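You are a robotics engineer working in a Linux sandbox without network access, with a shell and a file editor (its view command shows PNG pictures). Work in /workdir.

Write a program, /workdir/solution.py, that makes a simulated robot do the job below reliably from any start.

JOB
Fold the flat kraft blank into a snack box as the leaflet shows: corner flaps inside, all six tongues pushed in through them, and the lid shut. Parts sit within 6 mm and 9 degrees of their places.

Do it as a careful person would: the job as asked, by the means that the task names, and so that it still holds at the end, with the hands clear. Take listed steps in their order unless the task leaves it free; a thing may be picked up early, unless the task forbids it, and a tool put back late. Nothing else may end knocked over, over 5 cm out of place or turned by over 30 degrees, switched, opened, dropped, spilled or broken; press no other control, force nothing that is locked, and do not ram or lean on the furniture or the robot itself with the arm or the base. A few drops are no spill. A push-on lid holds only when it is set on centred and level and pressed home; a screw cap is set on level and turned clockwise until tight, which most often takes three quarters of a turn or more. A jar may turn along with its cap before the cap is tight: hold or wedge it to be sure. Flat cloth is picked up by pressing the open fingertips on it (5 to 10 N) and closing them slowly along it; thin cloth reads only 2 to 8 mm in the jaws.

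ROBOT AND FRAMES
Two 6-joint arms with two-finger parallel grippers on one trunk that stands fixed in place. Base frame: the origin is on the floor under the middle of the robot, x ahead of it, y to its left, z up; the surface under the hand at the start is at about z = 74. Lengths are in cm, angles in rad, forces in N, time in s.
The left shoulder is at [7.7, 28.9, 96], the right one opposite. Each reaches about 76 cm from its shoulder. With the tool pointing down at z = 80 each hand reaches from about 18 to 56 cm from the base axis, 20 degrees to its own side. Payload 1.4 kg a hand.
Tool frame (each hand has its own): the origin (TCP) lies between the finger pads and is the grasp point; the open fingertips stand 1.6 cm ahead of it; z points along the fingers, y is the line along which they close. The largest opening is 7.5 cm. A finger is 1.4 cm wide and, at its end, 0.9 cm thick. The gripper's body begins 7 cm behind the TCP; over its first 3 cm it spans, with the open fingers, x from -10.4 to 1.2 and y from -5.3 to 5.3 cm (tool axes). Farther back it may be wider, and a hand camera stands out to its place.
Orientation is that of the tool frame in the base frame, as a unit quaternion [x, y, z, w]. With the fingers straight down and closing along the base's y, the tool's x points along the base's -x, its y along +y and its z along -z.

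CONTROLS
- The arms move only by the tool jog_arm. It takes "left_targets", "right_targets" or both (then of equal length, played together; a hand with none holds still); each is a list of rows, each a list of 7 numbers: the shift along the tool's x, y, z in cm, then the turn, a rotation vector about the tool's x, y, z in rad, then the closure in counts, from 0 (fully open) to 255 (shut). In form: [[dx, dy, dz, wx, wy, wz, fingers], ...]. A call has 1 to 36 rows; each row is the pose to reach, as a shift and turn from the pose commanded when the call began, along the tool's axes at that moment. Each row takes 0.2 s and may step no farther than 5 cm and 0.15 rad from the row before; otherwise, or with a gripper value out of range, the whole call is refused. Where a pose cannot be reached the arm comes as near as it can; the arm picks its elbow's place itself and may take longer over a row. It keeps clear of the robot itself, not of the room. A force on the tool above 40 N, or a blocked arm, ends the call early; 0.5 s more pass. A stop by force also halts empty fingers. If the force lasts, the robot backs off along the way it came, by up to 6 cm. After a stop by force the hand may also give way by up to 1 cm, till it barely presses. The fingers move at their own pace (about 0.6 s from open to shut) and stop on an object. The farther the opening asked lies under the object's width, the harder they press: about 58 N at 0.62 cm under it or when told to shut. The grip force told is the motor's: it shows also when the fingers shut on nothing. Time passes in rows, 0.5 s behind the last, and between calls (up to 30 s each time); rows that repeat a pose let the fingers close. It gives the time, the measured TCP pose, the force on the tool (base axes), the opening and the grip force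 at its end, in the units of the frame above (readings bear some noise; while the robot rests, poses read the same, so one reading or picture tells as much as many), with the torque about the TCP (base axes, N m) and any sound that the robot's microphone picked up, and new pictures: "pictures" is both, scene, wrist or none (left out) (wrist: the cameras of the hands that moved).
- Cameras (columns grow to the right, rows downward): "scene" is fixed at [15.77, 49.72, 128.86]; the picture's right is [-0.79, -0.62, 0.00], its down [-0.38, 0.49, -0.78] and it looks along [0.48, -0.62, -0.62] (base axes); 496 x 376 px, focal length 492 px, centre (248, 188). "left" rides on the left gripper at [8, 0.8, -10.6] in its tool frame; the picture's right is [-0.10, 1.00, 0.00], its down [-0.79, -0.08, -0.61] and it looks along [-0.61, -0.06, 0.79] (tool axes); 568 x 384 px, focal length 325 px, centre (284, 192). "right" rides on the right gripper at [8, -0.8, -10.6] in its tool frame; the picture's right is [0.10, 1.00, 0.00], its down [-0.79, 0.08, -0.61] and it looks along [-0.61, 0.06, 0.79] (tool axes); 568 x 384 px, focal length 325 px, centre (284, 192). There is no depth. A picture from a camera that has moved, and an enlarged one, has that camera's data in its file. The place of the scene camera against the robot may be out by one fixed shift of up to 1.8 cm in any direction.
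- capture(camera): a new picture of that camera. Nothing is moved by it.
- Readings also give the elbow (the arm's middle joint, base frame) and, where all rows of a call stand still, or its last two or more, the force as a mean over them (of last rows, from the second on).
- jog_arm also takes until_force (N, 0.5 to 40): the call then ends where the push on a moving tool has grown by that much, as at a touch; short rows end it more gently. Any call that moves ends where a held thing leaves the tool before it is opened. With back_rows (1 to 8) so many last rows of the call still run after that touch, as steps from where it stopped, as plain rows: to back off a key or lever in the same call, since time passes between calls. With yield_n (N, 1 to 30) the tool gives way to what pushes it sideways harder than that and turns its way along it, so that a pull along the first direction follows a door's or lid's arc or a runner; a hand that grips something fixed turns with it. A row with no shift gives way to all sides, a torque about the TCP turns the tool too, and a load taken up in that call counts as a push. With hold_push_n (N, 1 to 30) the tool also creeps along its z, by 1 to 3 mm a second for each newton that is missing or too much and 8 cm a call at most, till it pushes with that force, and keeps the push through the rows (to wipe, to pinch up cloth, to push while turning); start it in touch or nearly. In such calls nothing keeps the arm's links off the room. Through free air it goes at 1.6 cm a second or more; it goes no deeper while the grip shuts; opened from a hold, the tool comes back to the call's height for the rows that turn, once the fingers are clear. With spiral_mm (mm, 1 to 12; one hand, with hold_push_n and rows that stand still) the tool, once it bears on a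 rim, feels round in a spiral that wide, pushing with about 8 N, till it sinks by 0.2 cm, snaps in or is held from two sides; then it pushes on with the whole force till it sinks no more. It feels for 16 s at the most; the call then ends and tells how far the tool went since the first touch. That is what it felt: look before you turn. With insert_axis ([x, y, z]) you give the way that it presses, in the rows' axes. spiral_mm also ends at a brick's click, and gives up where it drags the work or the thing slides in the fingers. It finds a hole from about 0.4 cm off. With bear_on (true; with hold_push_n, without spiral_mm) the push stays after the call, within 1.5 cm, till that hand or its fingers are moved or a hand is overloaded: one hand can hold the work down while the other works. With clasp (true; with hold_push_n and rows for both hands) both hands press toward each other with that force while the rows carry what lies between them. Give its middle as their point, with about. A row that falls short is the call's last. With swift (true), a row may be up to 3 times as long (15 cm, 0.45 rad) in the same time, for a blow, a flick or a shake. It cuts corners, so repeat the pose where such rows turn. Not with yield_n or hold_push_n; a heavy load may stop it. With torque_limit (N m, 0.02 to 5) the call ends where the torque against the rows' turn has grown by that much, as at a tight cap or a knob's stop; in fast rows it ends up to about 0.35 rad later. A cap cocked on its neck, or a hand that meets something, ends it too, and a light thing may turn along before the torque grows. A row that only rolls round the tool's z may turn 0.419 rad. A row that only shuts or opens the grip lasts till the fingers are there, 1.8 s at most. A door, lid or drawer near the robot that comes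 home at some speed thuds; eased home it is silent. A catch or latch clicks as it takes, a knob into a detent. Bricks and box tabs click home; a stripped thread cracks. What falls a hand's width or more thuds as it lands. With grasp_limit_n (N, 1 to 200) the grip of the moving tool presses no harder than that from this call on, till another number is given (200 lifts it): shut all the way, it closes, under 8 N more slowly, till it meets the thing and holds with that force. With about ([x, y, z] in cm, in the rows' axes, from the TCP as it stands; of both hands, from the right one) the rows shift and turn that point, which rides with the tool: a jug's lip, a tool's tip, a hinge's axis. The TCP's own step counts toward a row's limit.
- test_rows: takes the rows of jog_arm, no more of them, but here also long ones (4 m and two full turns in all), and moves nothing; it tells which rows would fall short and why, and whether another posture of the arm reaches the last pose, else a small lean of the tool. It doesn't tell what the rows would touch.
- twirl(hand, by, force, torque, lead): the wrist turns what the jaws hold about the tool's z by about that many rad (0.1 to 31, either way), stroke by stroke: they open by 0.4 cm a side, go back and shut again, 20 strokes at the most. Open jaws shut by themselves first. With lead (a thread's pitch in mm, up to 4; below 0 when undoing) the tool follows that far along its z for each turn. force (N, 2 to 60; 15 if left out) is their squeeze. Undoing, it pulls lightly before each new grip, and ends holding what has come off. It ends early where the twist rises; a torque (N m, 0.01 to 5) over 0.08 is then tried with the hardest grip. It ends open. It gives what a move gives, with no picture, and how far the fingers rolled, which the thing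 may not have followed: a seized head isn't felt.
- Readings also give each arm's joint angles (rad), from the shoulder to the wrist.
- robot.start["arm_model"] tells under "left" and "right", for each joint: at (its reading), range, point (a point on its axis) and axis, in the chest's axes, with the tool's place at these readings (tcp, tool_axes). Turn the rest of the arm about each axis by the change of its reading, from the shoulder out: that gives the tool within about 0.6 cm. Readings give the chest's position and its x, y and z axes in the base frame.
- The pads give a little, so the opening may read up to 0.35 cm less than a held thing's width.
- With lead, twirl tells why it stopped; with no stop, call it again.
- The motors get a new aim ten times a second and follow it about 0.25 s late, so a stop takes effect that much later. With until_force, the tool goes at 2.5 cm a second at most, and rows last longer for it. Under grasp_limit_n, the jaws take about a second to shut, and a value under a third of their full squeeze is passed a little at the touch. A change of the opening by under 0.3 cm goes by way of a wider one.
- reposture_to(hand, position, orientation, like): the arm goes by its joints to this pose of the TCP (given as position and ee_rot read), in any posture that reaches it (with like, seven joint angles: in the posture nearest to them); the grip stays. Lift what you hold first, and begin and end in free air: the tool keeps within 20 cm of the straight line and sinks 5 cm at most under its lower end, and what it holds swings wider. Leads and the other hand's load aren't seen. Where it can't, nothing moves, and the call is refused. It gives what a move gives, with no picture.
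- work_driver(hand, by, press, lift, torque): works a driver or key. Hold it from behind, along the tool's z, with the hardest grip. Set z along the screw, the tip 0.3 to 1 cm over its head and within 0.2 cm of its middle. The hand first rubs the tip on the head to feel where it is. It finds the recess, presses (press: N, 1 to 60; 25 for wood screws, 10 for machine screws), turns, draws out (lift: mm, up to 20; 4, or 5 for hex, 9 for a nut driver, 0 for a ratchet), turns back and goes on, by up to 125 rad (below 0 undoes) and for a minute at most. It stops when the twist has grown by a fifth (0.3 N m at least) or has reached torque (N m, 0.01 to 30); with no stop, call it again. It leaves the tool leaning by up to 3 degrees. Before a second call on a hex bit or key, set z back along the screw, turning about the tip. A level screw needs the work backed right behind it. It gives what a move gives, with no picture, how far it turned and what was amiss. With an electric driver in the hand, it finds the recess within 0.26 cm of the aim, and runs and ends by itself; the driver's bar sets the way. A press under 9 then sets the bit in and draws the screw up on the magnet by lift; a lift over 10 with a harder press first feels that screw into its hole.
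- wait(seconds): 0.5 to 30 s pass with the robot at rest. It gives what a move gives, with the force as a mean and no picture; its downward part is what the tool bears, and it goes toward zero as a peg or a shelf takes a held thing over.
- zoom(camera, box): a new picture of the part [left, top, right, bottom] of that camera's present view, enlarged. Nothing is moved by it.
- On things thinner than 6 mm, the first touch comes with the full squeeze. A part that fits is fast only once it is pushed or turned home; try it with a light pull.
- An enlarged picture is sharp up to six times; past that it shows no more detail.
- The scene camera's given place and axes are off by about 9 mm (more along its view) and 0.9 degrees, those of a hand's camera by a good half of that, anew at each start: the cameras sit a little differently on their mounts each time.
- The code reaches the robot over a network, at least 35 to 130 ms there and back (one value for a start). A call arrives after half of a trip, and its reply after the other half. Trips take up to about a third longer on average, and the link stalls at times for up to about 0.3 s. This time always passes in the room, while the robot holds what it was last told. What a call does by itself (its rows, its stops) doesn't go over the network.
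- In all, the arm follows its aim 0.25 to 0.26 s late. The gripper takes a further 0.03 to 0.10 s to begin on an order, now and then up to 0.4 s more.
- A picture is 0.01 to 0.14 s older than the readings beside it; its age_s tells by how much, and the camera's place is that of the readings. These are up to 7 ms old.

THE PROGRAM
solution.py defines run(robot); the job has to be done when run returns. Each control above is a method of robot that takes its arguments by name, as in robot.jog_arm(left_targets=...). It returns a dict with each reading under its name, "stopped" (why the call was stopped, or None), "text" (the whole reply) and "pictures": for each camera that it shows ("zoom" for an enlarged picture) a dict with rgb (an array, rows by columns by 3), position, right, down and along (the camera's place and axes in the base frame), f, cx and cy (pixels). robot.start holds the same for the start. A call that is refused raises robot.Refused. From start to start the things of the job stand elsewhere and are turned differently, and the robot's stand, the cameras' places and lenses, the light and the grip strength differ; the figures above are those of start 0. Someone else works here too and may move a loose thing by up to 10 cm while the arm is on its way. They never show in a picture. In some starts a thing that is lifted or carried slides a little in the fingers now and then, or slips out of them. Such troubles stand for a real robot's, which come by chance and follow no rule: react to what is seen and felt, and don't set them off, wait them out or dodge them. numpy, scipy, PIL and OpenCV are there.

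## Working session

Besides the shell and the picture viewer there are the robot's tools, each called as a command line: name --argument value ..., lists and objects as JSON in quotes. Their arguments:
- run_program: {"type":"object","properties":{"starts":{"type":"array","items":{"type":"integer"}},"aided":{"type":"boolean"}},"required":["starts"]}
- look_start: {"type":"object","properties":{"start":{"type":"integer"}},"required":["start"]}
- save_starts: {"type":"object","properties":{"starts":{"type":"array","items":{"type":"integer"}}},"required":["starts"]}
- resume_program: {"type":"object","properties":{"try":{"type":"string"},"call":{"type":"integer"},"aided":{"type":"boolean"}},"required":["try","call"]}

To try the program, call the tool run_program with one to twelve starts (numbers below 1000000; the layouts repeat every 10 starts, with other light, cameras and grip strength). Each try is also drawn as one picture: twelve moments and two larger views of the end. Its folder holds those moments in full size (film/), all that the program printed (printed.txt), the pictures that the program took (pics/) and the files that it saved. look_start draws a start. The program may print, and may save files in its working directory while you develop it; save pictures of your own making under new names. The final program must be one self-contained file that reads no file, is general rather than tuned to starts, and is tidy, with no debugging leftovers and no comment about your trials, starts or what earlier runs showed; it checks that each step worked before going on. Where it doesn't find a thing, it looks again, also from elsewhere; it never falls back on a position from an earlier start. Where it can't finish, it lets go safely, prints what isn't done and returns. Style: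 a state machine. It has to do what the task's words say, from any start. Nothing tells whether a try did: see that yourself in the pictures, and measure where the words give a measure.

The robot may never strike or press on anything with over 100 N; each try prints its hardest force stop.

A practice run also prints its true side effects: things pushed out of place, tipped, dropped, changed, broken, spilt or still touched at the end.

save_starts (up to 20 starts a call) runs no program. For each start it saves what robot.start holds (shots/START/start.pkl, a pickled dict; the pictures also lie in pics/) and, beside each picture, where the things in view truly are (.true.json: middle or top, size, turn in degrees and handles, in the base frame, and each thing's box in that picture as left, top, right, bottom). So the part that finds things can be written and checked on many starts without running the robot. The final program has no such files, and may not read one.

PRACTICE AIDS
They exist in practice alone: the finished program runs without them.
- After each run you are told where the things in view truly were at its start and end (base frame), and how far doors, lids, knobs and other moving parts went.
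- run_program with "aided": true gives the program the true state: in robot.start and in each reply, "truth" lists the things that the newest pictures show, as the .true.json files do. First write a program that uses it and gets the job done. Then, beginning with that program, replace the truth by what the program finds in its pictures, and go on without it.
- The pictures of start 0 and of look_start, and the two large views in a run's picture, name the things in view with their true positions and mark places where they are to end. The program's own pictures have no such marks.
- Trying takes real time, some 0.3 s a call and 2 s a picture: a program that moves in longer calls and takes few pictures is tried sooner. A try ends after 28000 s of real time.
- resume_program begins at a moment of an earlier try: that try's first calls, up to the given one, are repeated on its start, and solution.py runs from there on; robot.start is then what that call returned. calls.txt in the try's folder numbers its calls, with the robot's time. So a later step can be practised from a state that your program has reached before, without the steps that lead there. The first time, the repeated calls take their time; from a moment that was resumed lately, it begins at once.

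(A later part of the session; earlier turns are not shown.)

```bash
cd /workdir; cat src/d_vision.py src/e_motion.py
```

```text
from c_card import *  # DEV

# ---------------------------------------------------------------- seeing

STILL = (0, 0, 0, 0, 0, 0)
DARK = 80  # The robot is darker than this, and grey where shaded card is brown.


def stated_pose(picture):
    u, _, v = np.linalg.svd(np.c_[picture["right"], picture["down"], picture["along"]])
    return Pose(picture["position"], u @ v)


class View:
    """A picture and the pose of its camera."""

    def __init__(self, picture, pose):
        self.rgb, self.pose, self.prior = picture["rgb"], pose, pose
        self.f, self.centre = picture["f"], vec(picture["cx"], picture["cy"]) - 0.5
        self.size = vec(*self.rgb.shape[1::-1])
        self.tone = np.log(self.rgb.astype("f4") + 12)
        smooth = cv2.blur(self.rgb, (3, 3)).astype("f4")
        robot = (smooth.max(2) < DARK) & (smooth[..., 0] < 1.35 * smooth[..., 2] + 3)
        self.dark = cv2.dilate(cv2.erode(robot.astype("u1"), np.ones((3, 3))), np.ones((9, 9))) > 0
        self.fields = {}

    def project(self, points):
        """Pixels, and the points in the camera's axes."""
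        seen = (points - self.pose.p) @ self.pose.R
        return self.centre + self.f * seen[..., :2] / np.maximum(seen[..., 2:], 1), seen

    def inside(self, pixels, seen, border=3):
        return np.all((pixels > border) & (pixels < self.size - 1 - border), -1) & (seen[..., 2] > 2)

    def lines(self, card):
        """Of the card's edge points that face this camera: number, place, pixel, direction, place in the camera."""
        points, ways = card.edge_points()
        index = np.flatnonzero(~card.hides(self.pose.p, points))
        pixels, seen = self.project(points[index])
        along = self.project(points[index] + 0.05 * ways[index])[0] - pixels
        return index, points[index], pixels, along / (np.linalg.norm(along, axis=1)[:, None] + 1e-9), seen

    def read(self, image, pixels):
        return cv2.remap(image, pixels[..., 0].astype("f4"), pixels[..., 1].astype("f4"),
                         cv2.INTER_LINEAR, borderMode=cv2.BORDER_REPLICATE)

    def edge_field(self, blur):
        """The direction of the edges at each pixel, as the cosine and sine of twice its angle."""
        if blur not in self.fields:
            smooth = cv2.GaussianBlur(self.tone, (0, 0), 1.2)
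            gx, gy = cv2.Sobel(smooth, cv2.CV_32F, 1, 0) / 8, cv2.Sobel(smooth, cv2.CV_32F, 0, 1) / 8
            xx, yy, xy = (gx * gx).sum(2), (gy * gy).sum(2), (gx * gy).sum(2)
            field = np.stack([yy - xx, -2 * xy], -1) / (xx + yy + 2e-4)[..., None]
            field[self.dark] = 0
            self.fields[blur] = cv2.GaussianBlur(field, (0, 0), blur) - cv2.GaussianBlur(field, (0, 0), 5 * blur)
        return self.fields[blur]

    def agreement(self, points, ways, blur, toll):
        """How well lines through the points lie on edges of the picture. Each point in open view costs a toll."""
        pixels, seen = self.project(points)
        du, dv = np.moveaxis(self.project(points + 0.05 * ways)[0] - pixels, -1, 0)
        u, v = np.moveaxis(np.clip(pixels + 0.5, 0, self.size - 1).astype(int), -1, 0)
        field = self.edge_field(blur)[v, u]
        value = (field[..., 0] * (du * du - dv * dv) + field[..., 1] * 2 * du * dv) / (du * du + dv * dv + 1e-9)
        return ((value - toll) * (self.inside(pixels, seen) & ~self.dark[v, u])).sum(-1)

    def align(self, card, reach=60):
        """Turn and shift the camera so that the card's lines lie roughly on those of the picture."""
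        half = reach // 2
        field = cv2.resize(self.edge_field(1.5), None, fx=0.5, fy=0.5, interpolation=cv2.INTER_AREA)
        shape, field = field.shape, np.pad(field, ((half, half), (half, half), (0, 0)))
        _, _, pixels, along, seen = self.lines(card)
        angle, best = np.arctan2(along[:, 1], along[:, 0]), (-np.inf,)
        for roll in np.radians(np.arange(-7.5, 7.6, 1.5)):
            for scale in (0.94, 0.97, 1, 1.03, 1.06):
                moved = (pixels - self.centre) @ rot(Z * roll)[:2, :2].T * scale + self.centre
                ok = self.inside(moved, seen)
                cells, twice = (moved[ok] / 2).astype(int), 2 * (angle[ok] + roll)
                stencil = np.zeros(shape, "f4")
                np.add.at(stencil, (cells[:, 1], cells[:, 0]), np.c_[np.cos(twice), np.sin(twice)])
                _, score, _, (u, v) = cv2.minMaxLoc(cv2.matchTemplate(field, stencil, cv2.TM_CCORR))
                best = max(best, (score, roll, scale, 2 * (u - half), 2 * (v - half)))
        _, roll, scale, du, dv = best
        self.pose = self.pose @ Pose(R=rot(vec(dv / self.f, -du / self.f, -roll)))
        self.pose = self.prior = self.pose.backed(np.median(seen[:, 2]) * (1 / scale - 1))

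    def match(self, card, reach):
        """Look across each line of the card for the picture's edge, within reach pixels."""
        lines = self.lines(card)
        index, points, pixels, along, seen = (item[self.inside(lines[2], lines[4])] for item in lines)
        if not len(index):
            return None
        across, steps = np.c_[-along[:, 1], along[:, 0]], np.arange(-reach - 4, reach + 4.01, 0.5)
        rays = pixels[:, None] + steps[:, None] * across[:, None]
        profile = sum(self.read(self.tone, rays + k * along[:, None]) for k in (-1.5, 0, 1.5)) / 3
        dark = self.read(self.dark.astype("f4"), rays) > 0.5
        step = 2 * np.linalg.norm(gaussian_filter1d(profile, 1.6, axis=1, order=1), axis=2)
        groove = 12 * gaussian_filter1d(profile.mean(2), 2.4, axis=1, order=2)
        strength = np.where(card.free_edges()[index, None], step, groove)
        before, at, after, steps = strength[:, :-2], strength[:, 1:-1], strength[:, 2:], steps[1:-1]
        peak = (at > before) & (at >= after) & (at > 0.008) & ~dark[:, 1:-1] & (np.abs(steps) <= reach)
        trust = np.where(peak, at / (np.abs(at) + 0.03), 0)
        pick = np.arange(len(index)), (trust * np.exp(-0.85 * (steps / reach) ** 2)).argmax(1)
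        bend = np.minimum(before[pick] - 2 * at[pick] + after[pick], -1e-9)
        offset = steps[pick[1]] + 0.5 * np.clip(0.5 * (before[pick] - after[pick]) / bend, -0.5, 0.5)
        slope = np.c_[across, -(across * seen[:, :2]).sum(1) / seen[:, 2]] * self.f / seen[:, 2:]
        return dict(index=index, points=points, slope=slope @ self.pose.R.T, offset=offset, trust=trust[pick],
                    open=~dark[:, dark.shape[1] // 2], scale=self.f / seen[:, 2])


class Fit:
    """Fits the card's pose and creases, and the cameras' poses, to the edges in some views.

    Each is held to its first value within a spread: cm and degrees for poses, degrees for creases."""

    def __init__(self, card, views, pose_spread, crease_spread, view_spread, reaches=(10, 7, 5, 3, 3, 2)):
        self.prior, self.card, self.views = card, card, [copy(view) for view in views]
        in_radians = vec(1, 1, 1, *np.radians([1, 1, 1]))
        spread = np.r_[vec(*pose_spread) * in_radians, np.radians([crease_spread.get(n, 0) for n in NAMES]),
                       np.tile(vec(*view_spread) * in_radians, len(views))]
        self.weight = 1 / np.maximum(spread, 1e-5) ** 2
        for reach in reaches:
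            self.step(reach)
        self.matches = [view.match(self.card, 2) for view in self.views]

    def drift(self):
        def apart(now, then):
            return np.r_[now.p - then.p, rotvec(now.R @ then.R.T)]
        return np.concatenate([apart(self.card.pose, self.prior.pose),
                               np.radians([self.card.angles[n] - self.prior.angles[n] for n in NAMES])]
                              + [apart(view.pose, view.prior) for view in self.views])

    def step(self, reach):
        card, first = self.card, 6 + len(NAMES)
        pivots, axes = (np.array([card.creases[name][k] for name in NAMES]) for k in (0, 1))
        blocks = [np.zeros((0, len(self.weight) + 3))]
        for k, view in enumerate(self.views):
            found = view.match(card, reach)
            if found is None:
                continue
            slope, points = found["slope"], found["points"]
            rows = np.zeros((len(slope), len(self.weight)))
            rows[:, :6] = np.c_[slope, np.cross(points - card.pose.p, slope)]
            rows[:, 6:first] = ((np.cross(points, slope) @ axes.T - slope @ np.cross(axes, pivots).T)
                                * MOVED_BY[EDGE_PART[found["index"]]])
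            rows[:, first + 6 * k:first + 6 * k + 6] = -np.c_[slope, np.cross(points - view.pose.p, slope)]
            noise = np.hypot(max(0.35 * reach, 0.6), 0.025 * found["scale"])
            blocks.append(np.c_[rows, found["offset"], found["trust"], noise])
        table = np.vstack(blocks)
        rows, (offset, trust, noise) = table[:, :-3], table[:, -3:].T
        drift, change = self.drift(), np.zeros(len(self.weight))
        for _ in range(5):
            weight = 0.25 * trust / (noise ** 2 + 2 * (offset - rows @ change) ** 2)
            self.information = rows.T @ (rows * weight[:, None]) + np.diag(self.weight)
            change = np.linalg.solve(self.information, rows.T @ (weight * offset) - self.weight * drift)
        self.card = Card(Pose(card.pose.p + change[:3], rot(change[3:6]) @ card.pose.R),
                         {n: card.angles[n] + np.degrees(d) for n, d in zip(NAMES, change[6:first])})
        for view, d in zip(self.views, change[first:].reshape(-1, 6)):
            view.pose = Pose(view.pose.p + d[:3], rot(d[3:]) @ view.pose.R)

    def support(self, names=NAMES):
        """How many of the edge points of these parts lie on an edge, and how many are in open view."""
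        hits = shown = 0
        for found in filter(None, self.matches):
            mine = np.isin(EDGE_PART[found["index"]], [NAMES.index(name) for name in names]) & found["open"]
            hits += np.sum(mine & (found["trust"] > 0) & (np.abs(found["offset"]) < 0.8 + 0.03 * found["scale"]))
            shown += np.sum(mine)
        return int(hits), int(shown)

    def merit(self):
        hits, shown = self.support()
        return hits - 0.6 * shown

    def share(self, names=NAMES):
        hits, shown = self.support(names)
        return hits / shown if shown else 0.0


def scan_crease(card, name, views):
    """The card with one crease at the angle that the pictures bear out best."""
    mine = MOVED_BY[EDGE_PART, NAMES.index(name)] > 0

    def score(folded):
        points, ways = (item[mine] for item in folded.edge_points())
        shown = [~folded.hides(view.pose.p, points) for view in views]
        return sum(view.agreement(points[k], ways[k], 1.5, 0.15) for view, k in zip(views, shown))

    return max((card.folded(**{name: angle}) for angle in range(0, 135, 2)), key=score)


def search_table(card, views, reach, swing, count=4):
    """The likeliest places of the card within a reach in cm and a swing in degrees of where it was."""
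    points, ways = card.edge_points()
    middle, steps = points.mean(0), np.arange(-reach, reach + 0.1, 0.7)
    shifts = np.stack(np.meshgrid(steps, steps, [0]), -1).reshape(-1, 3)
    shown = [np.flatnonzero(~card.hides(view.pose.p, points))[::4] for view in views]
    turns = [hinge(middle, Z, angle) for angle in np.arange(-swing, swing + 1, 3)]
    scores = np.array([sum(view.agreement(way @ points[k] + shifts[:, None], ways[k] @ way.R.T, 4, 0.03)
                           for view, k in zip(views, shown)) for way in turns])
    peaks = np.argwhere(scores == maximum_filter(scores.reshape(len(turns), len(steps), -1), 5).reshape(scores.shape))
    peaks = peaks[np.argsort(-scores[tuple(peaks.T)])[:count]]
    return [card.moved(turns[i].shifted(shifts[j]) @ card.pose) for i, j in peaks]


def mend(fit, refine, doubtful, others=()):
    """Try other angles for the doubtful creases, and for those of the others that the pictures do not bear out."""
    for name in NAMES[1:]:
        hits, shown = fit.support([name])
        if name in doubtful or (name in others and shown >= 10 and hits < 0.8 * shown):
            other = scan_crease(fit.card, name, fit.views)
            if abs(other.angles[name] - fit.card.angles[name]) > 2:
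                fit = max(fit, refine(other), key=Fit.merit)
    return fit


def recognise(card, views, doubtful=(), slack=(0.03, 0.1)):
    """Fit the card to some views, starting from how it is expected to be. The cameras have slack in cm and degrees."""
    def refine(guess):
        return Fit(guess, views, (0.5, 0.5, 0.03, 0.3, 0.3, 3), dict.fromkeys(PANELS[1:], 4), np.repeat(slack, 3))

    best = refine(card)
    if best.share() > 0.6:
        best = mend(best, refine, doubtful, PANELS)
    if best.share() < 0.85:
        guesses = [best] + [refine(guess) for guess in search_table(card, views, 12, 36)]
        best = mend(max(guesses, key=Fit.merit), refine, doubtful, PANELS)
    return best


def gauge_tongue(card, tongue, view):
    """A tongue's angle in an enlarged view of it, or 0 where nothing stands out of its opening."""
    view.align(card)
    view = Fit(card, [view], STILL, {}, (0.3, 0.3, 0.3, 1, 1, 1), (20, 14, 10, 7, 5)).views[0]
    outline = np.pad(TONGUES[tongue], ((0, 0), (0, 1)))
    rim = view.project(card.frames[PARTS[tongue][0]] @ outline)[0]
    view.dark = view.dark | (cv2.polylines(np.zeros(view.dark.shape, "u1"), [rim.astype("i4")], True, 1, 16) > 0)
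    view.fields = {}
    ways = np.repeat(np.diff(outline, axis=0), 5, 0)
    points = np.repeat(outline[:-1], 5, 0) + ways * np.resize(np.arange(0.1, 1, 0.2), len(ways))[:, None]
    angles, scores = np.arange(10, 135), []
    for angle in angles:
        folded = card.folded(**{tongue: angle})
        frame = folded.frames[tongue]
        shown = ~folded.hides(view.pose.p, frame @ points, 0)
        scores.append(view.agreement((frame @ points)[shown], ways[shown] @ frame.R.T, 3, 0.05))
    DEV.note("gauge", tongue, angles[np.argmax(scores)], max(scores))  # DEV
    return angles[np.argmax(scores)] if max(scores) > 4 else 0
from d_vision import *  # DEV

# ---------------------------------------------------------------- moving

SHUT, OPEN, WIDEST = 0.0, 7.5, 7.5
FRICTION = vec(2, 5.5, 3.5, 4.5, 3.5, 3.3) / 1000  # How far each joint trails its command, in rad.
STIFFNESS = vec(80, 80, 80, 10, 10, 10) * 100  # Of each joint, in N cm a rad.


class Trouble(Exception):
    """A step did not go as planned."""


class Hand:
    """One arm: its model, what it was last told and what it last read."""

    def __init__(self, name, reply):
        self.name, self.model = name, ArmModel(1 if name == "left" else -1)
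        self.read(reply)
        self.resync()
        self.gap = OPEN

    def read(self, reply):
        self.reading = Pose(reply[self.name + "_position"],
                            Rotation.from_quat(reply[self.name + "_ee_rot"]).as_matrix())
        q = np.delete(vec(*reply[self.name + "_joint angles"]), 2)
        pose, points, axes = self.model.forward(q)
        tcp = pose.backed(TIP).p
        slopes = np.cross(axes, tcp - points).T
        self.q = q + slopes.T @ np.linalg.solve(slopes @ slopes.T + 100 * np.eye(3), self.reading.p - tcp)
        self.opening, self.force = reply[self.name + "_opening"], vec(*reply[self.name + "_force"])

    def resync(self):
        self.sent, self.goal, self.trim = self.reading, self.q, np.zeros(6)
        self.push = self.pushing = np.zeros(3)

    @property
    def pose(self):
        return self.model.true_pose(self.q)

    @property
    def target(self):
        return self.model.true_pose(self.goal)

    def joints_for(self, pose):
        q = self.model.joints_for(pose)
        if q is None:
            raise Trouble(f"the {self.name} hand cannot reach {pose.p.round(1)}")
        return q

    def row(self, q, gap):
        """Take the next aim, led by what friction holds back. Gives the TCP's pose and the closure."""
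        moving = np.clip(np.abs(q - self.goal) / FRICTION, 0, 1)
        self.trim = self.trim + moving * (np.sign(q - self.goal) * FRICTION - self.trim)
        self.goal, self.gap = q, gap
        self.pushing = self.pushing + np.clip(self.push - self.pushing, -1.5, 1.5)
        lead = self.trim + self.levers(q) @ self.pushing / STIFFNESS
        return self.model.forward(q + lead)[0].backed(TIP), 255 * (1 - gap / WIDEST)

    def levers(self, q):
        pose, points, axes = self.model.forward(q)
        return np.cross(axes, pose.p - points)

    def felt(self):
        """The force with which the fingertips push, from how far the joints trail their command."""
        behind = self.model.inverse(self.sent.backed(-TIP).p, self.sent.R) - self.trim - self.q
        return np.linalg.lstsq(self.levers(self.q), STIFFNESS * behind, rcond=None)[0]

    def line(self, poses, step=1.0, gap=None):
        """Joint angles and openings along straight lines through the poses."""
        track, last = [], self.target
        for pose in poses:
            shift, angle = last.gap(pose)
            count = max(1, int(np.ceil(max(shift / step, angle / min(0.11, 0.1 * step)))))
            track += [self.joints_for(last.toward(pose, (k + 1) / count)) for k in range(count)]
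            last = pose
        return [(q, self.gap if gap is None else gap) for q in track]

    def swing(self, joints, gap=None):
        """Joint angles and openings along straight lines in joint space."""
        whole, start = [], self.goal
        for end in joints:
            count = 1
            while True:
                track = [start + (end - start) * k / count for k in range(count + 1)]
                poses = [self.model.forward(q)[0] for q in track]
                worst = max(max(shift / 3.2, angle / 0.125) for shift, angle in map(Pose.gap, poses, poses[1:]))
                if worst <= 1:
                    break
                count = max(count + 1, int(count * worst))
            whole, start = whole + track[1:] + [end], end
        return [(q, self.gap if gap is None else gap) for q in whole]


class Rig:
    """The robot with its two hands and three cameras."""

    def __init__(self, robot):
        self.robot = robot
        self.left, self.right = self.hands = Hand("left", robot.start), Hand("right", robot.start)
        self.sounds = []
        for hand in self.hands:
            picture = robot.start["pictures"][hand.name]
            hand.model.mount = hand.reading.backed(-TIP).inv() @ stated_pose(picture)
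            hand.lens = vec(picture["f"], picture["cx"], picture["cy"])

    def other(self, hand):
        return self.right if hand is self.left else self.left

    def call(self, control, **arguments):
        reply = getattr(self.robot, control)(**arguments)
        if "left_position" in reply:
            for hand in self.hands:
                hand.read(reply)
        return reply

    def play(self, tracks, rest=0, **options):
        """Run the hands along their tracks together. A shorter track waits at its end."""
        count = max(map(len, tracks.values())) + rest
        for first in range(0, count, 36):
            targets = {}
            for hand, track in tracks.items():
                back, rows = hand.sent.inv(), []
                for k in range(first, min(first + 36, count)):
                    hand.sent, closure = hand.row(*track[min(k, len(track) - 1)])
                    shift = back @ hand.sent
                    rows.append([*map(float, shift.p), *map(float, rotvec(shift.R)), int(round(closure))])
                targets[hand.name + "_targets"] = rows
            reply = self.call("jog_arm", **targets, **options)
            if reply["stopped"] or "out of reach" in reply["text"]:
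                for hand in tracks:
                    hand.resync()
                raise Trouble(f"a move ended early: {reply['stopped'] or reply['text']}")
        return reply

    def move(self, hand, *poses, step=1.0, gap=None, rest=0):
        return self.play({hand: hand.line(poses, step, gap)}, rest)

    def swing(self, hand, pose, gap=None, rest=0):
        return self.play({hand: hand.swing([hand.joints_for(pose)], gap)}, rest)

    def grip(self, hand, gap, **options):
        return self.play({hand: [(hand.goal, gap)]}, 1, **options)

    def press(self, hand, force):
        """Let a hand that touches something push on it with this force from now on."""
        hand.push = np.array(force, float)
        self.play({hand: [(hand.goal, hand.gap)]}, int(np.abs(hand.push - hand.pushing).max() / 1.5))

    def settle(self, hand, within=0.08, tries=3):
        """Lead the command until the hand has come to its goal."""
        for _ in range(tries):
            if np.linalg.norm(hand.target.p - hand.pose.p) < within:
                break
            hand.trim = np.clip(hand.trim + 0.9 * (hand.goal - hand.q), -0.03, 0.03)
            self.play({hand: [(hand.goal, hand.gap)]})

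    def picture(self, camera, box=None):
        if box is None:
            return self.call("capture", camera=camera)["pictures"][camera]
        return self.call("zoom", camera=camera, box=[int(edge) for edge in box])["pictures"]["zoom"]

    def view(self, hand, box=None):
        return View(self.picture(hand.name, box), hand.model.camera(hand.q))

    def close_up(self, hand, point, radius):
        """An enlarged view of what lies within a radius of a point."""
        seen = hand.model.camera(hand.q).inv() @ point
        half = radius * hand.lens[0] / seen[2] * vec(1.48, 1)
        middle = np.clip(hand.lens[0] * seen[:2] / seen[2] + hand.lens[1:], half, 2 * hand.lens[1:] - half)
        return self.view(hand, np.r_[middle - half, middle + half])
```

```bash
cd /workdir; cat src/f_calib.py src/g_plan.py src/devhook.py dev/xp.py dev/dry.py dev/des.py
```

```text
from e_motion import *  # DEV

# ---------------------------------------------------------------- calibration

FINGER_MARK = vec(0.55, 0.1, -0.1)  # The middle of a fingertip's outline, from the inner edge of its end.


def find_fingertip(view, guess):
    """The pixel in the middle of the last 3 mm of the dark finger whose tip is near the guess."""
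    grey = cv2.GaussianBlur(view.rgb.max(2).astype("f4"), (0, 0), 1.0)
    threshold = (np.percentile(grey, 3) + np.percentile(grey, 70)) / 2
    count, labels, stats, _ = cv2.connectedComponentsWithStats((grey < min(threshold, 110)).astype("u1"))
    low = [k for k in range(1, count) if stats[k, 1] + stats[k, 3] == len(grey) and stats[k, 1] > 0]
    if not low:
        return None
    v, u = np.nonzero(labels == max(low, key=lambda k: stats[k, 4]))
    end = v < v.min() + 0.2 * view.f / guess[2]
    return vec(u[end].mean(), v[end].mean())


class Calibration:
    """Gathers what the hand cameras saw of the still blank and of their own fingers, and fits the arm models."""

    def __init__(self, hands, card):
        self.hands, self.card = hands, card
        self.sights, self.marks = [], []

    def add_sight(self, hand, view, first):
        if first:
            view.align(self.card)
        fit = Fit(self.card, [view], STILL, {}, (1, 1, 1, 3, 3, 3), (14, 10, 7, 5, 3, 3, 2, 2))
        hits, shown = fit.support()
        if hits < max(200, 0.65 * shown):
            return False
        self.sights.append((self.hands.index(hand), hand.q, self.card.pose.inv() @ fit.views[0].pose))
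        self.solve()
        return True

    def solve(self):
        size = len(CAL_MEAN)
        for _ in range(3):
            rows = [np.c_[np.diag(1 / np.tile(CAL_SPREAD, 2)), np.zeros((2 * size, 3))],
                    np.c_[np.zeros((3, 2 * size)), np.eye(3) / 100]]
            misses = [(CAL_MEAN - hand.model.cal) / CAL_SPREAD for hand in self.hands] + [np.zeros(3)]
            for k, q, seen in self.sights:
                model, seen = self.hands[k].model, self.card.pose @ seen
                camera, slopes = model.camera(q), np.zeros((6, 2 * size + 3))
                slopes[:, k * size:(k + 1) * size] = model.camera_slopes(q)
                slopes[:, -3:] = -np.c_[np.eye(6)[:, :2], np.r_[np.cross(Z, seen.p - self.card.pose.p), Z]]
                weigh = np.block([[np.eye(3) / 0.07, -skew(18 * seen.R[:, 2]) / 0.07],
                                  [np.zeros((3, 3)), np.eye(3) / 0.0025]])
                rows.append(weigh @ slopes)
                misses.append(weigh @ np.r_[seen.p - camera.p, rotvec(seen.R @ camera.R.T)])
            for k, point, ray in self.marks:
                camera = self.hands[k].model.camera_in_hand()
                arm = point - camera.p
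                seen = arm @ camera.R
                weigh = np.c_[np.eye(2), -seen[:2] / seen[2]] @ camera.R.T / 0.015
                slopes = np.zeros((2, 2 * size + 3))
                slopes[:, k * size + MOUNT.start:k * size + MOUNT.stop] = weigh @ np.c_[-np.eye(3), skew(arm)]
                rows.append(slopes)
                misses.append((ray * seen[2] - seen[:2]) / 0.015)
            change = np.linalg.lstsq(np.vstack(rows), np.concatenate(misses), rcond=None)[0]
            for k, hand in enumerate(self.hands):
                hand.model.cal += change[k * size:(k + 1) * size]
            pose = self.card.pose
            self.card = self.card.moved(Pose(pose.p + (*change[-3:-1], 0), rot(Z * change[-1]) @ pose.R))
        self.misses = misses[3:]
from f_calib import *  # DEV

# ---------------------------------------------------------------- keeping clear

TIP_HALF, TIP_THICK, TIP_LENGTH = 0.7, 0.9, 1.3
# The steps of a finger behind its tip: least x, most x, thickness, and from where to where along z.
FINGER_STEPS = ((-3.3, 0.7, 1.05, -3.0, -TIP_LENGTH), (-4.8, 0.7, 1.7, -4.7, -3.0),
                (-7.8, 0.8, 2.4, -6.4, -4.7), (-10.4, 1.0, 2.8, -8.1, -6.4))
# The body, the motor, the camera's bar and the camera: least x, most x, half width, and from where to where along z.
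BODY_BLOCKS = ((-10.4, 1.2, 5.3, -11.6, -8.1), (-7.5, -1.3, 3.1, -18.0, -11.6),
               (-1.3, 7.0, 1.5, -14.5, -11.5), (6.2, 10.8, 2.9, -15.8, -11.4))
GRID_LOW, GRID_STEP, GRID_SIZE = vec(-15, 0, -22), 0.2, (150, 55, 130)
ARM_RADII = vec(3.4, 4, 4, 4.6, 4.3, 4.3, 4.3, 5.5, 4.5, 4.5, 4.5)
BENCH = vec(14.2, 90.5)  # The front and the top of what the arms stand on.


def wanted_room(z):
    """The clearance that a part of the hand should have, by its place along the fingers."""
    return 0.3 + 0.09 * np.abs(z)


class HandShape:
    """The hand at one opening, but for its fingertips: a table of distances, and points on its surface."""

    known = {}

    @classmethod
    def of(cls, gap):
        gap = round(2 * gap) / 2
        if gap not in cls.known:
            cls.known[gap] = cls(gap)
        return cls.known[gap]

    def __init__(self, gap):
        boxes = [((x0, gap / 2, z0), (x1, gap / 2 + t, z1)) for x0, x1, t, z0, z1 in FINGER_STEPS]
        boxes += [((x0, -half, z0), (x1, half, z1)) for x0, x1, half, z0, z1 in BODY_BLOCKS]
        axes = np.ix_(*(GRID_LOW[k] + GRID_STEP * (np.arange(GRID_SIZE[k], dtype="f4") + 0.5) for k in range(3)))
        distance, skin, corners = np.inf, [], []
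        for low, high in boxes:
            x, y, z = (np.maximum(low[k] - axes[k], axes[k] - high[k]) for k in range(3))
            outside = np.sqrt(np.maximum(x, 0) ** 2 + np.maximum(y, 0) ** 2 + np.maximum(z, 0) ** 2)
            distance = np.minimum(distance, outside + np.minimum(np.maximum(np.maximum(x, y), z), 0))
            grid = np.stack(np.meshgrid(*(np.linspace(a, b, int((b - a) / 1.6) + 2) for a, b in zip(low, high))), -1)
            ends = ((grid == low) | (grid == high)).sum(-1)
            skin.append(grid[ends > 0])
            corners.append(grid[ends == 3])
        self.lack = (wanted_room(axes[2]) - distance).astype("f4").ravel()
        skin.append([(0, gap / 2 + 0.3, 0)])
        self.skin, self.corners = (np.unique(np.vstack([np.vstack(v), np.vstack(v) * (1, -1, 1)]), axis=0)
                                   for v in (skin, corners))

    def shortfall(self, p, R, points):
        """For each hand pose, by how much the nearest of the points is too near."""
        local = (points[None] - p[:, None]).astype("f4") @ R.astype("f4")
        local[..., 1] = np.abs(local[..., 1])
        cells = np.clip((local - GRID_LOW.astype("f4")) / GRID_STEP, 0, np.array(GRID_SIZE, "f4") - 1).astype("i4")
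        return self.lack[(cells[..., 0] * GRID_SIZE[1] + cells[..., 1]) * GRID_SIZE[2] + cells[..., 2]].max(1, initial=-9)


def arm_spheres(model, q, p, R):
    """The middles of spheres that cover the arm from its wrist to its shoulder."""
    angles = q - JOINT_SQUARE
    swing, pitches = -model.side * angles[:, :1], np.cumsum(angles[:, 1:4], 1).T[..., None]
    out = np.cos(swing) * X + np.sin(swing) * Y
    ahead, up = np.cos(pitches) * out - np.sin(pitches) * Z, np.sin(pitches) * out + np.cos(pitches) * Z
    wrist, shoulder = p + R @ WRIST_IN_HAND, vec(6, 30 * model.side, 96) + 2 * out
    return np.stack([wrist, wrist + 8 * ahead[2] - 0.5 * up[2], wrist + 5 * ahead[2] + 4 * up[2]]
                    + [wrist + WRIST_DROP * up[2] - 6 * k * ahead[1] for k in range(4)]
                    + [shoulder + UPPER_ARM * k / 4 * up[0] for k in (4, 3, 2, 1)], 1)


def spread_card():
    """Points over all panels, each with the distance from the fingertips within which it counts."""
    rows = []
    for name in PANELS:
        x0, x1, y0, y1 = PARTS[name][3]
        nx, ny = 4 * int((x1 - x0) / 1.4 + 1), 4 * int((y1 - y0) / 1.4 + 1)
        for i in range(nx + 1):
            for j in range(ny + 1):
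                level = (i % 2 + j % 2 == 0) + (i % 4 + j % 4 == 0) + (i in (0, nx) or j in (0, ny))
                rows.append((NAMES.index(name), x0 + (x1 - x0) * i / nx, y0 + (y1 - y0) * j / ny, 0,
                             (4.5, 9, 99, 99)[level]))
    rows = np.array(rows)
    return rows[:, 0].astype(int), rows[:, 1:4], rows[:, 4]


SKIN_PART, SKIN_POINT, SKIN_RANGE = spread_card()


def card_skin(card, near, without=()):
    R = np.array([card.frames[name].R for name in NAMES])[SKIN_PART]
    points = np.einsum("nij,nj->ni", R, SKIN_POINT) + np.array([card.frames[name].p for name in NAMES])[SKIN_PART]
    wanted = ~np.isin(SKIN_PART, [NAMES.index(name) for name in without])
    return points[wanted & (np.linalg.norm(points - near, axis=1) < SKIN_RANGE)]


class Room:
    """What one hand has to keep clear of, besides the card: the table, standing things and the other arm."""

    def __init__(self, hand, things, other=None, places=()):
        """The other arm is taken to be at all of its places, each given by joint angles and opening."""
        self.model, self.things, self.spheres = hand.model, things, np.full((len(ARM_RADII), 3), 999.0)
        for q, gap in places:
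            pose = other.model.true_pose(q)
            self.things = np.vstack([self.things, pose @ HandShape.of(gap).skin])
            self.spheres = np.vstack([self.spheres, arm_spheres(other.model, q[None], pose.p[None], pose.R[None])[0]])

    def joints(self, p, R):
        back = self.model.foot().inv()
        return self.model.inverse(back @ p, back.R @ R) - self.model.cal[ZEROS]

    def shortfall(self, q, p, R, gap, points):
        """For each pose, by how much the hand or arm comes too near to anything, in cm."""
        shape, middle = HandShape.of(gap), p.mean(0)
        points = np.vstack([points, self.things])
        points = points[np.linalg.norm(points - middle, axis=1) < 32 + np.ptp(p, axis=0).max()]
        heights = p[:, 2:] + R[:, 2] @ shape.corners.T - TABLE
        arm = arm_spheres(self.model, q, p, R)
        body = np.concatenate([arm, (p[:, None] + (R @ [(-4.4, -7.5, -1.5, 8.5), (0,) * 4,
                                                        (-14, -9, -9, -13.5)]).transpose(0, 2, 1))], 1)
        radii = np.r_[ARM_RADII, 3.5, 5.5, 5.5, 3]
        between = np.linalg.norm(body[:, :, None] - self.spheres, axis=3) - radii[:, None]
        between -= np.resize(ARM_RADII, len(self.spheres))
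        near = np.linalg.norm(arm[:, :5, None] - points[::5], axis=3).min(2, initial=99) - ARM_RADII[:5]
        bench = np.linalg.norm(np.maximum(body[..., ::2] - BENCH, 0), axis=2) - radii - 3 * (np.arange(len(radii)) == 0)
        return np.max([shape.shortfall(p, R, points), (wanted_room(shape.corners[:, 2]) - heights).max(1),
                       3 * (2 - bench.min(1)), 10 * (-1.2 - q[:, 3]),
                       1.2 - between.min((1, 2)), 1.2 - near.min(1), (2 + TABLE + ARM_RADII - arm[..., 2]).max(1)], 0)


class Touch:
    """A station of a stroke: the card as it then is, and where the hand is to be.

    The hand's point `lead` lies at the point. With a normal, the fingertips stand on the plane through the point.
    `finger` picks one finger of an open hand. The tool's axes are those of the stroke, turned by `ride`.
    The parts in `without` are meant to be touched."""

    def __init__(self, card, point, normal=None, gap=SHUT, finger=0, lead=(0, 0, 0), ride=np.eye(3), without=()):
        self.card, self.point, self.normal, self.ride = card, point, normal, ride
        self.gap, self.finger, self.without = gap, finger, without
        self.lead = vec(*lead) + finger * (gap + TIP_THICK) / 2 * Y

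    def place(self, axes):
        R = self.ride @ axes
        p = self.point - R @ self.lead
        if self.normal is not None:
            half = vec(TIP_HALF, TIP_THICK / 2 if self.finger else TIP_THICK + self.gap / 2, 0)
            p = p + (np.abs(self.normal @ R) @ half)[..., None] * self.normal
        return p, R

    def pose(self, axes=np.eye(3)):
        return Pose(*self.place(axes))


def stroke_cost(room, touches, R=np.eye(3)[None], liking=lambda R: 0):
    """The cost of a stroke with each of the tool axes R, and its worst shortfall of clearance."""
    cost, worst = np.zeros(len(R)) + liking(R), np.full(len(R), -np.inf)
    places = [touch.place(R) for touch in touches]
    joints = [room.joints(*place) for place in places]
    spare = np.min([np.minimum(q - JOINT_LOW, JOINT_HIGH - q).min(1) for q in joints], 0)
    stretch = np.min([q[:, 2] for q in joints], 0)
    cost += np.where(spare > 0.07, 3 * np.maximum(0.25 - spare, 0) + np.maximum(0.7 - stretch, 0), np.inf)
    for k in np.argsort([min(k % 3, 1) for k in range(len(touches))], kind="stable"):
        live = np.flatnonzero(cost + 3 * np.maximum(worst, 0) < np.min(cost) + 8)
        worst[np.setdiff1d(np.arange(len(R)), live)] = np.inf
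        if len(live):
            touch = touches[k]
            lack = room.shortfall(joints[k][live], places[k][0][live], places[k][1][live], touch.gap,
                                  card_skin(touch.card, places[k][0][live].mean(0), touch.without))
            worst[live] = np.maximum(worst[live], lack)
    return cost + 3 * np.maximum(worst, 0) + 0.3 * np.maximum(worst, -1), worst


def find_way(room, start, end, gap, card):
    """Joint angles from which to which the arm swings to get from start to end without touching anything."""
    model, random = room.model, np.random.default_rng(0)

    def lack(joints):
        poses = [model.true_pose(q) for q in joints]
        p, R = np.array([pose.p for pose in poses]), np.array([pose.R for pose in poses])
        points = card_skin(card, p[p[:, 2].argmin()])
        tips = p[:, None] + R[:, None, :, 1] * vec(-0.5, 0.5)[:, None] * gap
        near = np.linalg.norm(tips[:, :, None] - points, axis=3).min((1, 2))
        return np.max([room.shortfall(np.array(joints), p, R, gap, points), 1.8 - near, TABLE + 1.5 - p[:, 2]], 0)

    def free(a, b):
        count = int(np.abs(nodes[a] - nodes[b]) @ LEVERS / 1.5) + 2
        joints = nodes[a] + np.linspace(0, 1, count)[:, None] * (nodes[b] - nodes[a])
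        allowed = np.max([ends[k] - np.abs(joints - nodes[k]) @ LEVERS / 12 for k in (0, 1)], 0)
        return np.all(lack(joints) < np.maximum(allowed, 0) + 0.15)

    def offer(q):
        if q is not None and lack([q])[0] < np.maximum(ends - np.abs(q - nodes[:2]) @ LEVERS / 12, 0).max():
            nodes.append(q)

    nodes, ends = [start, end], lack([start, end]) + 0.2
    for attempt in range(7):
        for _ in range(30):
            share = random.choice([0, 1, random.uniform()], p=(0.35, 0.35, 0.3))
            near = model.true_pose(start + share * (end - start))
            reach = random.uniform(2, 9 + 4 * attempt)
            pose = near.backed(reach * random.uniform()).shifted(reach * (random.uniform() * Z + random.normal(0, 0.2, 3)))
            q = model.joints_for(Pose(pose.p, rot(random.normal(0, 0.02 * reach, 3)) @ pose.R), 0.08)
            offer(q)
            if q is not None and attempt > 1:
                offer(q - np.eye(6)[0] * random.uniform(0.1, 0.6))
        lengths = np.abs(np.array(nodes)[:, None] - nodes) @ LEVERS + 3
        if attempt == 0:
            verdicts = {}
        for pair, verdict in verdicts.items():
            lengths[pair] *= verdict
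        for _ in range(150):
            before = dijkstra(lengths, indices=0, return_predecessors=True)[1]
            if before[1] < 0:
                break
            way = [1]
            while way[0]:
                way.insert(0, before[way[0]])
            for a, b in zip(way, way[1:]):
                if (a, b) not in verdicts:
                    verdicts[a, b] = verdicts[b, a] = free(a, b)
                if not verdicts[a, b]:
                    lengths[a, b] = lengths[b, a] = 0
                    break
            else:
                return [nodes[k] for k in way[1:]]
    return None


LEVERS = vec(40, 35, 30, 22, 18, 9)  # About how far the hand moves with each joint, in cm a rad.
"""Development-only printing and checking against the truth."""
import numpy as np, time, pickle
class D:
    fake=False; rig=None; shots=[]; verbose=True; looks=True; off=None; t0=time.time()
    def say(s,tag,hand,R,cost,worst):
        if s.verbose or worst>0.3:
            import xp; print(f'   {tag} {hand.name[0].upper()} {xp.aer(hand.model.side,R)} {cost:.1f}/{worst:.1f}')
    def note(s,tag,*v): print('  ',tag,*[np.round(x,2) if not isinstance(x,str) else x for x in v])
    def true(s,n=None):
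        r=s.rig.robot; t=r.fresh(r.n if n is None else n)
        if 'back' in t: t['floor']=t.pop('back')
        return t
    def truth(s,tag,*names,hand=None):
        if not s.looks or s.fake or s.rig.robot.box is None: return
        r=s.rig.robot; n=r.n+1; b=r.box
        for cam in ([hand.name,s.rig.other(hand).name,'scene'] if hand else ['scene','left','right']):
            s.rig.picture(cam); t=s.true(n); b=r.box
            if all(k in t for k in names): break
        print('  ',tag,*[f'{k}={t.get(k,"?")}' for k in names],f"box={b[0]['centre']} {b[0]['yaw']} t{b[0]['tilt']}" if b[1]>=n else '',f'gap={hand.opening}' if hand else '')
    def shot(s,w,eye=(-45,-10,30)):
        if s.fake:
            import viz; s.shots.append(viz.render(w.card,[(h.pose,h.gap) for h in w.rig.hands],eye,at=w.card.corners('back').mean(0)+[3,0,5]))
    def fitted(s,w,fit):
        import devkit; from a_geom import rotvec
        r=w.rig.robot; t=s.true(r.n-4); c=fit.card; F=c.frames['floor']
        show=[f"{n}={a:.0f}"+(f"({t[n]:.0f})" if n in t and abs(t[n]-a)>1.5 else '' if n in t else '?') for n,a in c.angles.items() if abs(a-w.card.angles[n])>2 or abs(t.get(n,a)-a)>2.5]
        print(f'  SEEN {r.n} t={time.time()-s.t0:.0f}',fit.support(),np.round(c.pose.p[:2],1),'%.1f'%np.degrees(np.arctan2(F.R[1,0],F.R[0,0])),*show)
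        devkit.save(f'seen_{r.n}.png',np.hstack([devkit.draw(v,c,1.2) for v in fit.views]))
        for v in fit.views: v.fields={}
        pickle.dump((w.card,[(v.rgb,v.f,v.centre,v.prior) for v in fit.views],t),open(f'seen_{r.n}.pkl','wb'))
    def sighted(s,w,hand,fit,error,free):
        import devkit
        print('   sight',fit.support(),np.round(error@hand.pose.p-hand.pose.p,2),*[round(fit.card.angles[n],1) for n in free])
        devkit.save(f'sight_{w.rig.robot.n}.png',devkit.draw(fit.views[0],fit.card,1.5))
    def keep(s,w):
        import xp; xp.keep(w)
    def store(s,w,view,tag):
        if s.fake: return
        r=w.rig.robot
        pickle.dump((w.card,[(view.rgb,view.f,view.centre,view.prior)],s.true(r.n-8)),open(f'{tag}_{r.n}.pkl','wb'))
DEV=D()
"""Experiment helpers."""
from viz import *
from i_job import *
from devhook import DEV
def collar(x,y):
    a=np.linspace(0,6.28,60); return np.array([(x+7.7*np.cos(t),y+7.7*np.sin(t),z) for t in a for z in (75.5,77.4)])
class FakeRobot:
    """Follows commands exactly; for dry runs."""
    Refused=RuntimeError
    def __init__(s): s.start={}; s.hands=None; s.fake=True
    def bind(s,rig):
        s.rig=rig; s.P={h.name:h.sent for h in rig.hands}; s.g={h.name:h.gap for h in rig.hands}; s.frames=[]; s.rows=0
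    def reply(s):
        r=dict(stopped=None,text='',pictures={})
        for h in s.rig.hands:
            n=h.name; q=h.goal; P=h.model.forward(q)[0].backed(TIP)
            r.update({n+'_position':P.p,n+'_ee_rot':Rotation.from_matrix(P.R).as_quat(),n+'_joint angles':np.insert(q,2,0),n+'_opening':h.gap,n+'_force':np.zeros(3)})
        return r
    def jog_arm(s,**k):
        s.rows+=len(k.get('left_targets') or k.get('right_targets')); return s.reply()
    def wait(s,**k): return s.reply()
    def capture(s,camera,**k):
        p=dict(rgb=np.zeros((4,4,3),'u1'),f=300,cx=2,cy=2)
        return dict(stopped=None,text='',pictures={camera:p,'zoom':p})
    zoom=capture
def start(run,n,robot):
    o=load(run,n,robot); DEV.rig=o['rig']
    if isinstance(robot,FakeRobot): robot.bind(o['rig']); DEV.fake=True
    return o
def aer(s,R):
    h=type('H',(),dict(model=type('M',(),dict(side=1))))
    R=R if s>0 else MIRROR@R@MIRROR; z=R[:,2]; az=np.degrees(np.arctan2(z[1],z[0])); el=np.degrees(np.arcsin(-z[2])); r=held(h,az,el,0).T@R
    return tuple(int(round(v)) for v in (az,el,np.degrees(np.arctan2(r[1,0],r[0,0]))))
def suf(h): return 'R' if h.model.side>0 else 'L'
def keep(w): snap(dict(rig=w.rig,card=(w.card.pose,w.card.angles),things=w.things),w.rig)
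def resume(run,n,robot,cls=Job):
    o=start(run,n,robot); return cls(o['rig'],Card(*o['card']),o['things'])
def tv(rig,*names,cams=('left','right','scene')):
    r=rig.robot
    if isinstance(r.r,FakeRobot): return [0]*len(names)
    n=r.n+1
    for c in cams:
        rig.picture(c); t=DEV.true(n)
        if all(k in t for k in names): break
    return [t.get(k,'?') for k in names]
def boxat(rig):
    b=rig.robot.box
    return '' if b is None else f"box={b[0]['centre']} {b[0]['yaw']} t{b[0]['tilt']}"
def drive(w,stop=None,limit=12,troubles=2):
    import traceback
    for _ in range(limit):
        state,arg=w.next_state()
        if state is None or state.__name__==stop: break
        print('STATE',state.__name__,arg)
        try: state(arg)
        except Trouble as e:
            print('TROUBLE',str(e)[:300]); traceback.print_exc(limit=-2,file=sys.stdout); troubles-=1
            if troubles<0 or DEV.fake: break
            for h in w.rig.hands:
                w.rig.press(h,0*Z); w.rig.grip(h,max(h.gap,ONE_FINGER)); w.withdraw(h)
            w.survey('floor',PANELS)
        keep(w)
import sys,os,runpy,traceback
sys.path.insert(0,'/workdir/dev'); os.makedirs('/tmp/dry',exist_ok=True); os.chdir('/tmp/dry')
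import xp
try: runpy.run_path('/workdir/solution.py')['run'](xp.FakeRobot())
except Exception: traceback.print_exc(limit=-3)
if xp.DEV.shots: xp.sheet(xp.DEV.shots,3)
import sys; sys.path.insert(0,'/workdir/dev')
from xp import *
M=np.diag([1.,-1,1])
def held(s,az,el,roll):
    R=turn(Z,az)@turn(Y,el-90)@DOWN@turn(Z,roll)
    return R if s>0 else M@R@M
def aer(s,R):
    R=R if s>0 else M@R@M; z=R[:,2]; az=np.degrees(np.arctan2(z[1],z[0])); el=np.degrees(np.arcsin(-z[2])); r=held(1,az,el,0).T@R
    return tuple(int(round(v)) for v in (az,el,np.degrees(np.arctan2(r[1,0],r[0,0]))))
def grid(s,azs,els,rolls): return np.array([held(s,a,e,r) for a in azs for e in els for r in rolls])
H={1:FakeHand('left'),-1:FakeHand('right')}; SUF={1:'R',-1:'L'}
def setup(x,y,**a): return Card(Pose((x,y,74.03),turn(Z,90)),AS_CUT|a)
def room(s,things,other=None,gap=0):
    if other is None: return Room(H[s],things)
    return Room(H[s],things,H[-s],[(H[-s].model.joints_for(o),gap) for o in (other if isinstance(other,list) else [other])])
def top(s,rm,st,ch,n=5,liking=lambda R:0):
    c,w=stroke_cost(rm,st,ch,liking); o=np.argsort(c)[:n]
    return ' '.join(f'{aer(s,ch[i])}:{c[i]:.1f}/{w[i]:.1f}' for i in o if np.isfinite(c[i]))
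def why(rm,touch,R=np.eye(3)):
    """Per-component shortfalls at one station."""
    p,Rr=touch.place(R[None]); q=rm.joints(p,Rr); shape=HandShape.of(touch.gap)
    if np.isnan(q).any(): return 'unreachable'
    out={}
    out['spare']=np.minimum(q-JOINT_LOW,JOINT_HIGH-q).min(); out['j']=int(np.minimum(q-JOINT_LOW,JOINT_HIGH-q).argmin())
    for n in PANELS:
        if n in touch.without: continue
        pts=card_skin(touch.card,p[0],[m for m in NAMES if m!=n])
        v=shape.shortfall(p,Rr,pts)[0]
        if v>-0.1: out[n]=v
    v=shape.shortfall(p,Rr,rm.things)[0]
    if v>-0.1: out['things']=v
    h=(wanted_room(shape.corners[:,2])-(p[:,2:]+Rr[:,2]@shape.corners.T-TABLE)).max()
    if h>-.1: out['table']=h
    out['all']=rm.shortfall(q,p,Rr,touch.gap,card_skin(touch.card,p[0],touch.without))[0]
    return ' '.join(f'{k}={v:.2f}' if k!='j' else f'j{v}' for k,v in out.items())
PREP=dict(frontflapL=89,frontflapR=89,backflapL=86,backflapR=86,wallL=62,wallR=62,front=9,fronttongueL=65,fronttongueR=65,backtongueL=65,backtongueR=65)
def worker(card,things):
    rig=type('R',(),dict(left=H[1],right=H[-1],hands=(H[1],H[-1]),other=staticmethod(lambda h:H[-h.model.side])))
    for h in H.values(): h.joints_for=lambda P,h=h:Hand.joints_for(h,P)
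    return Job(rig,card,things)
```

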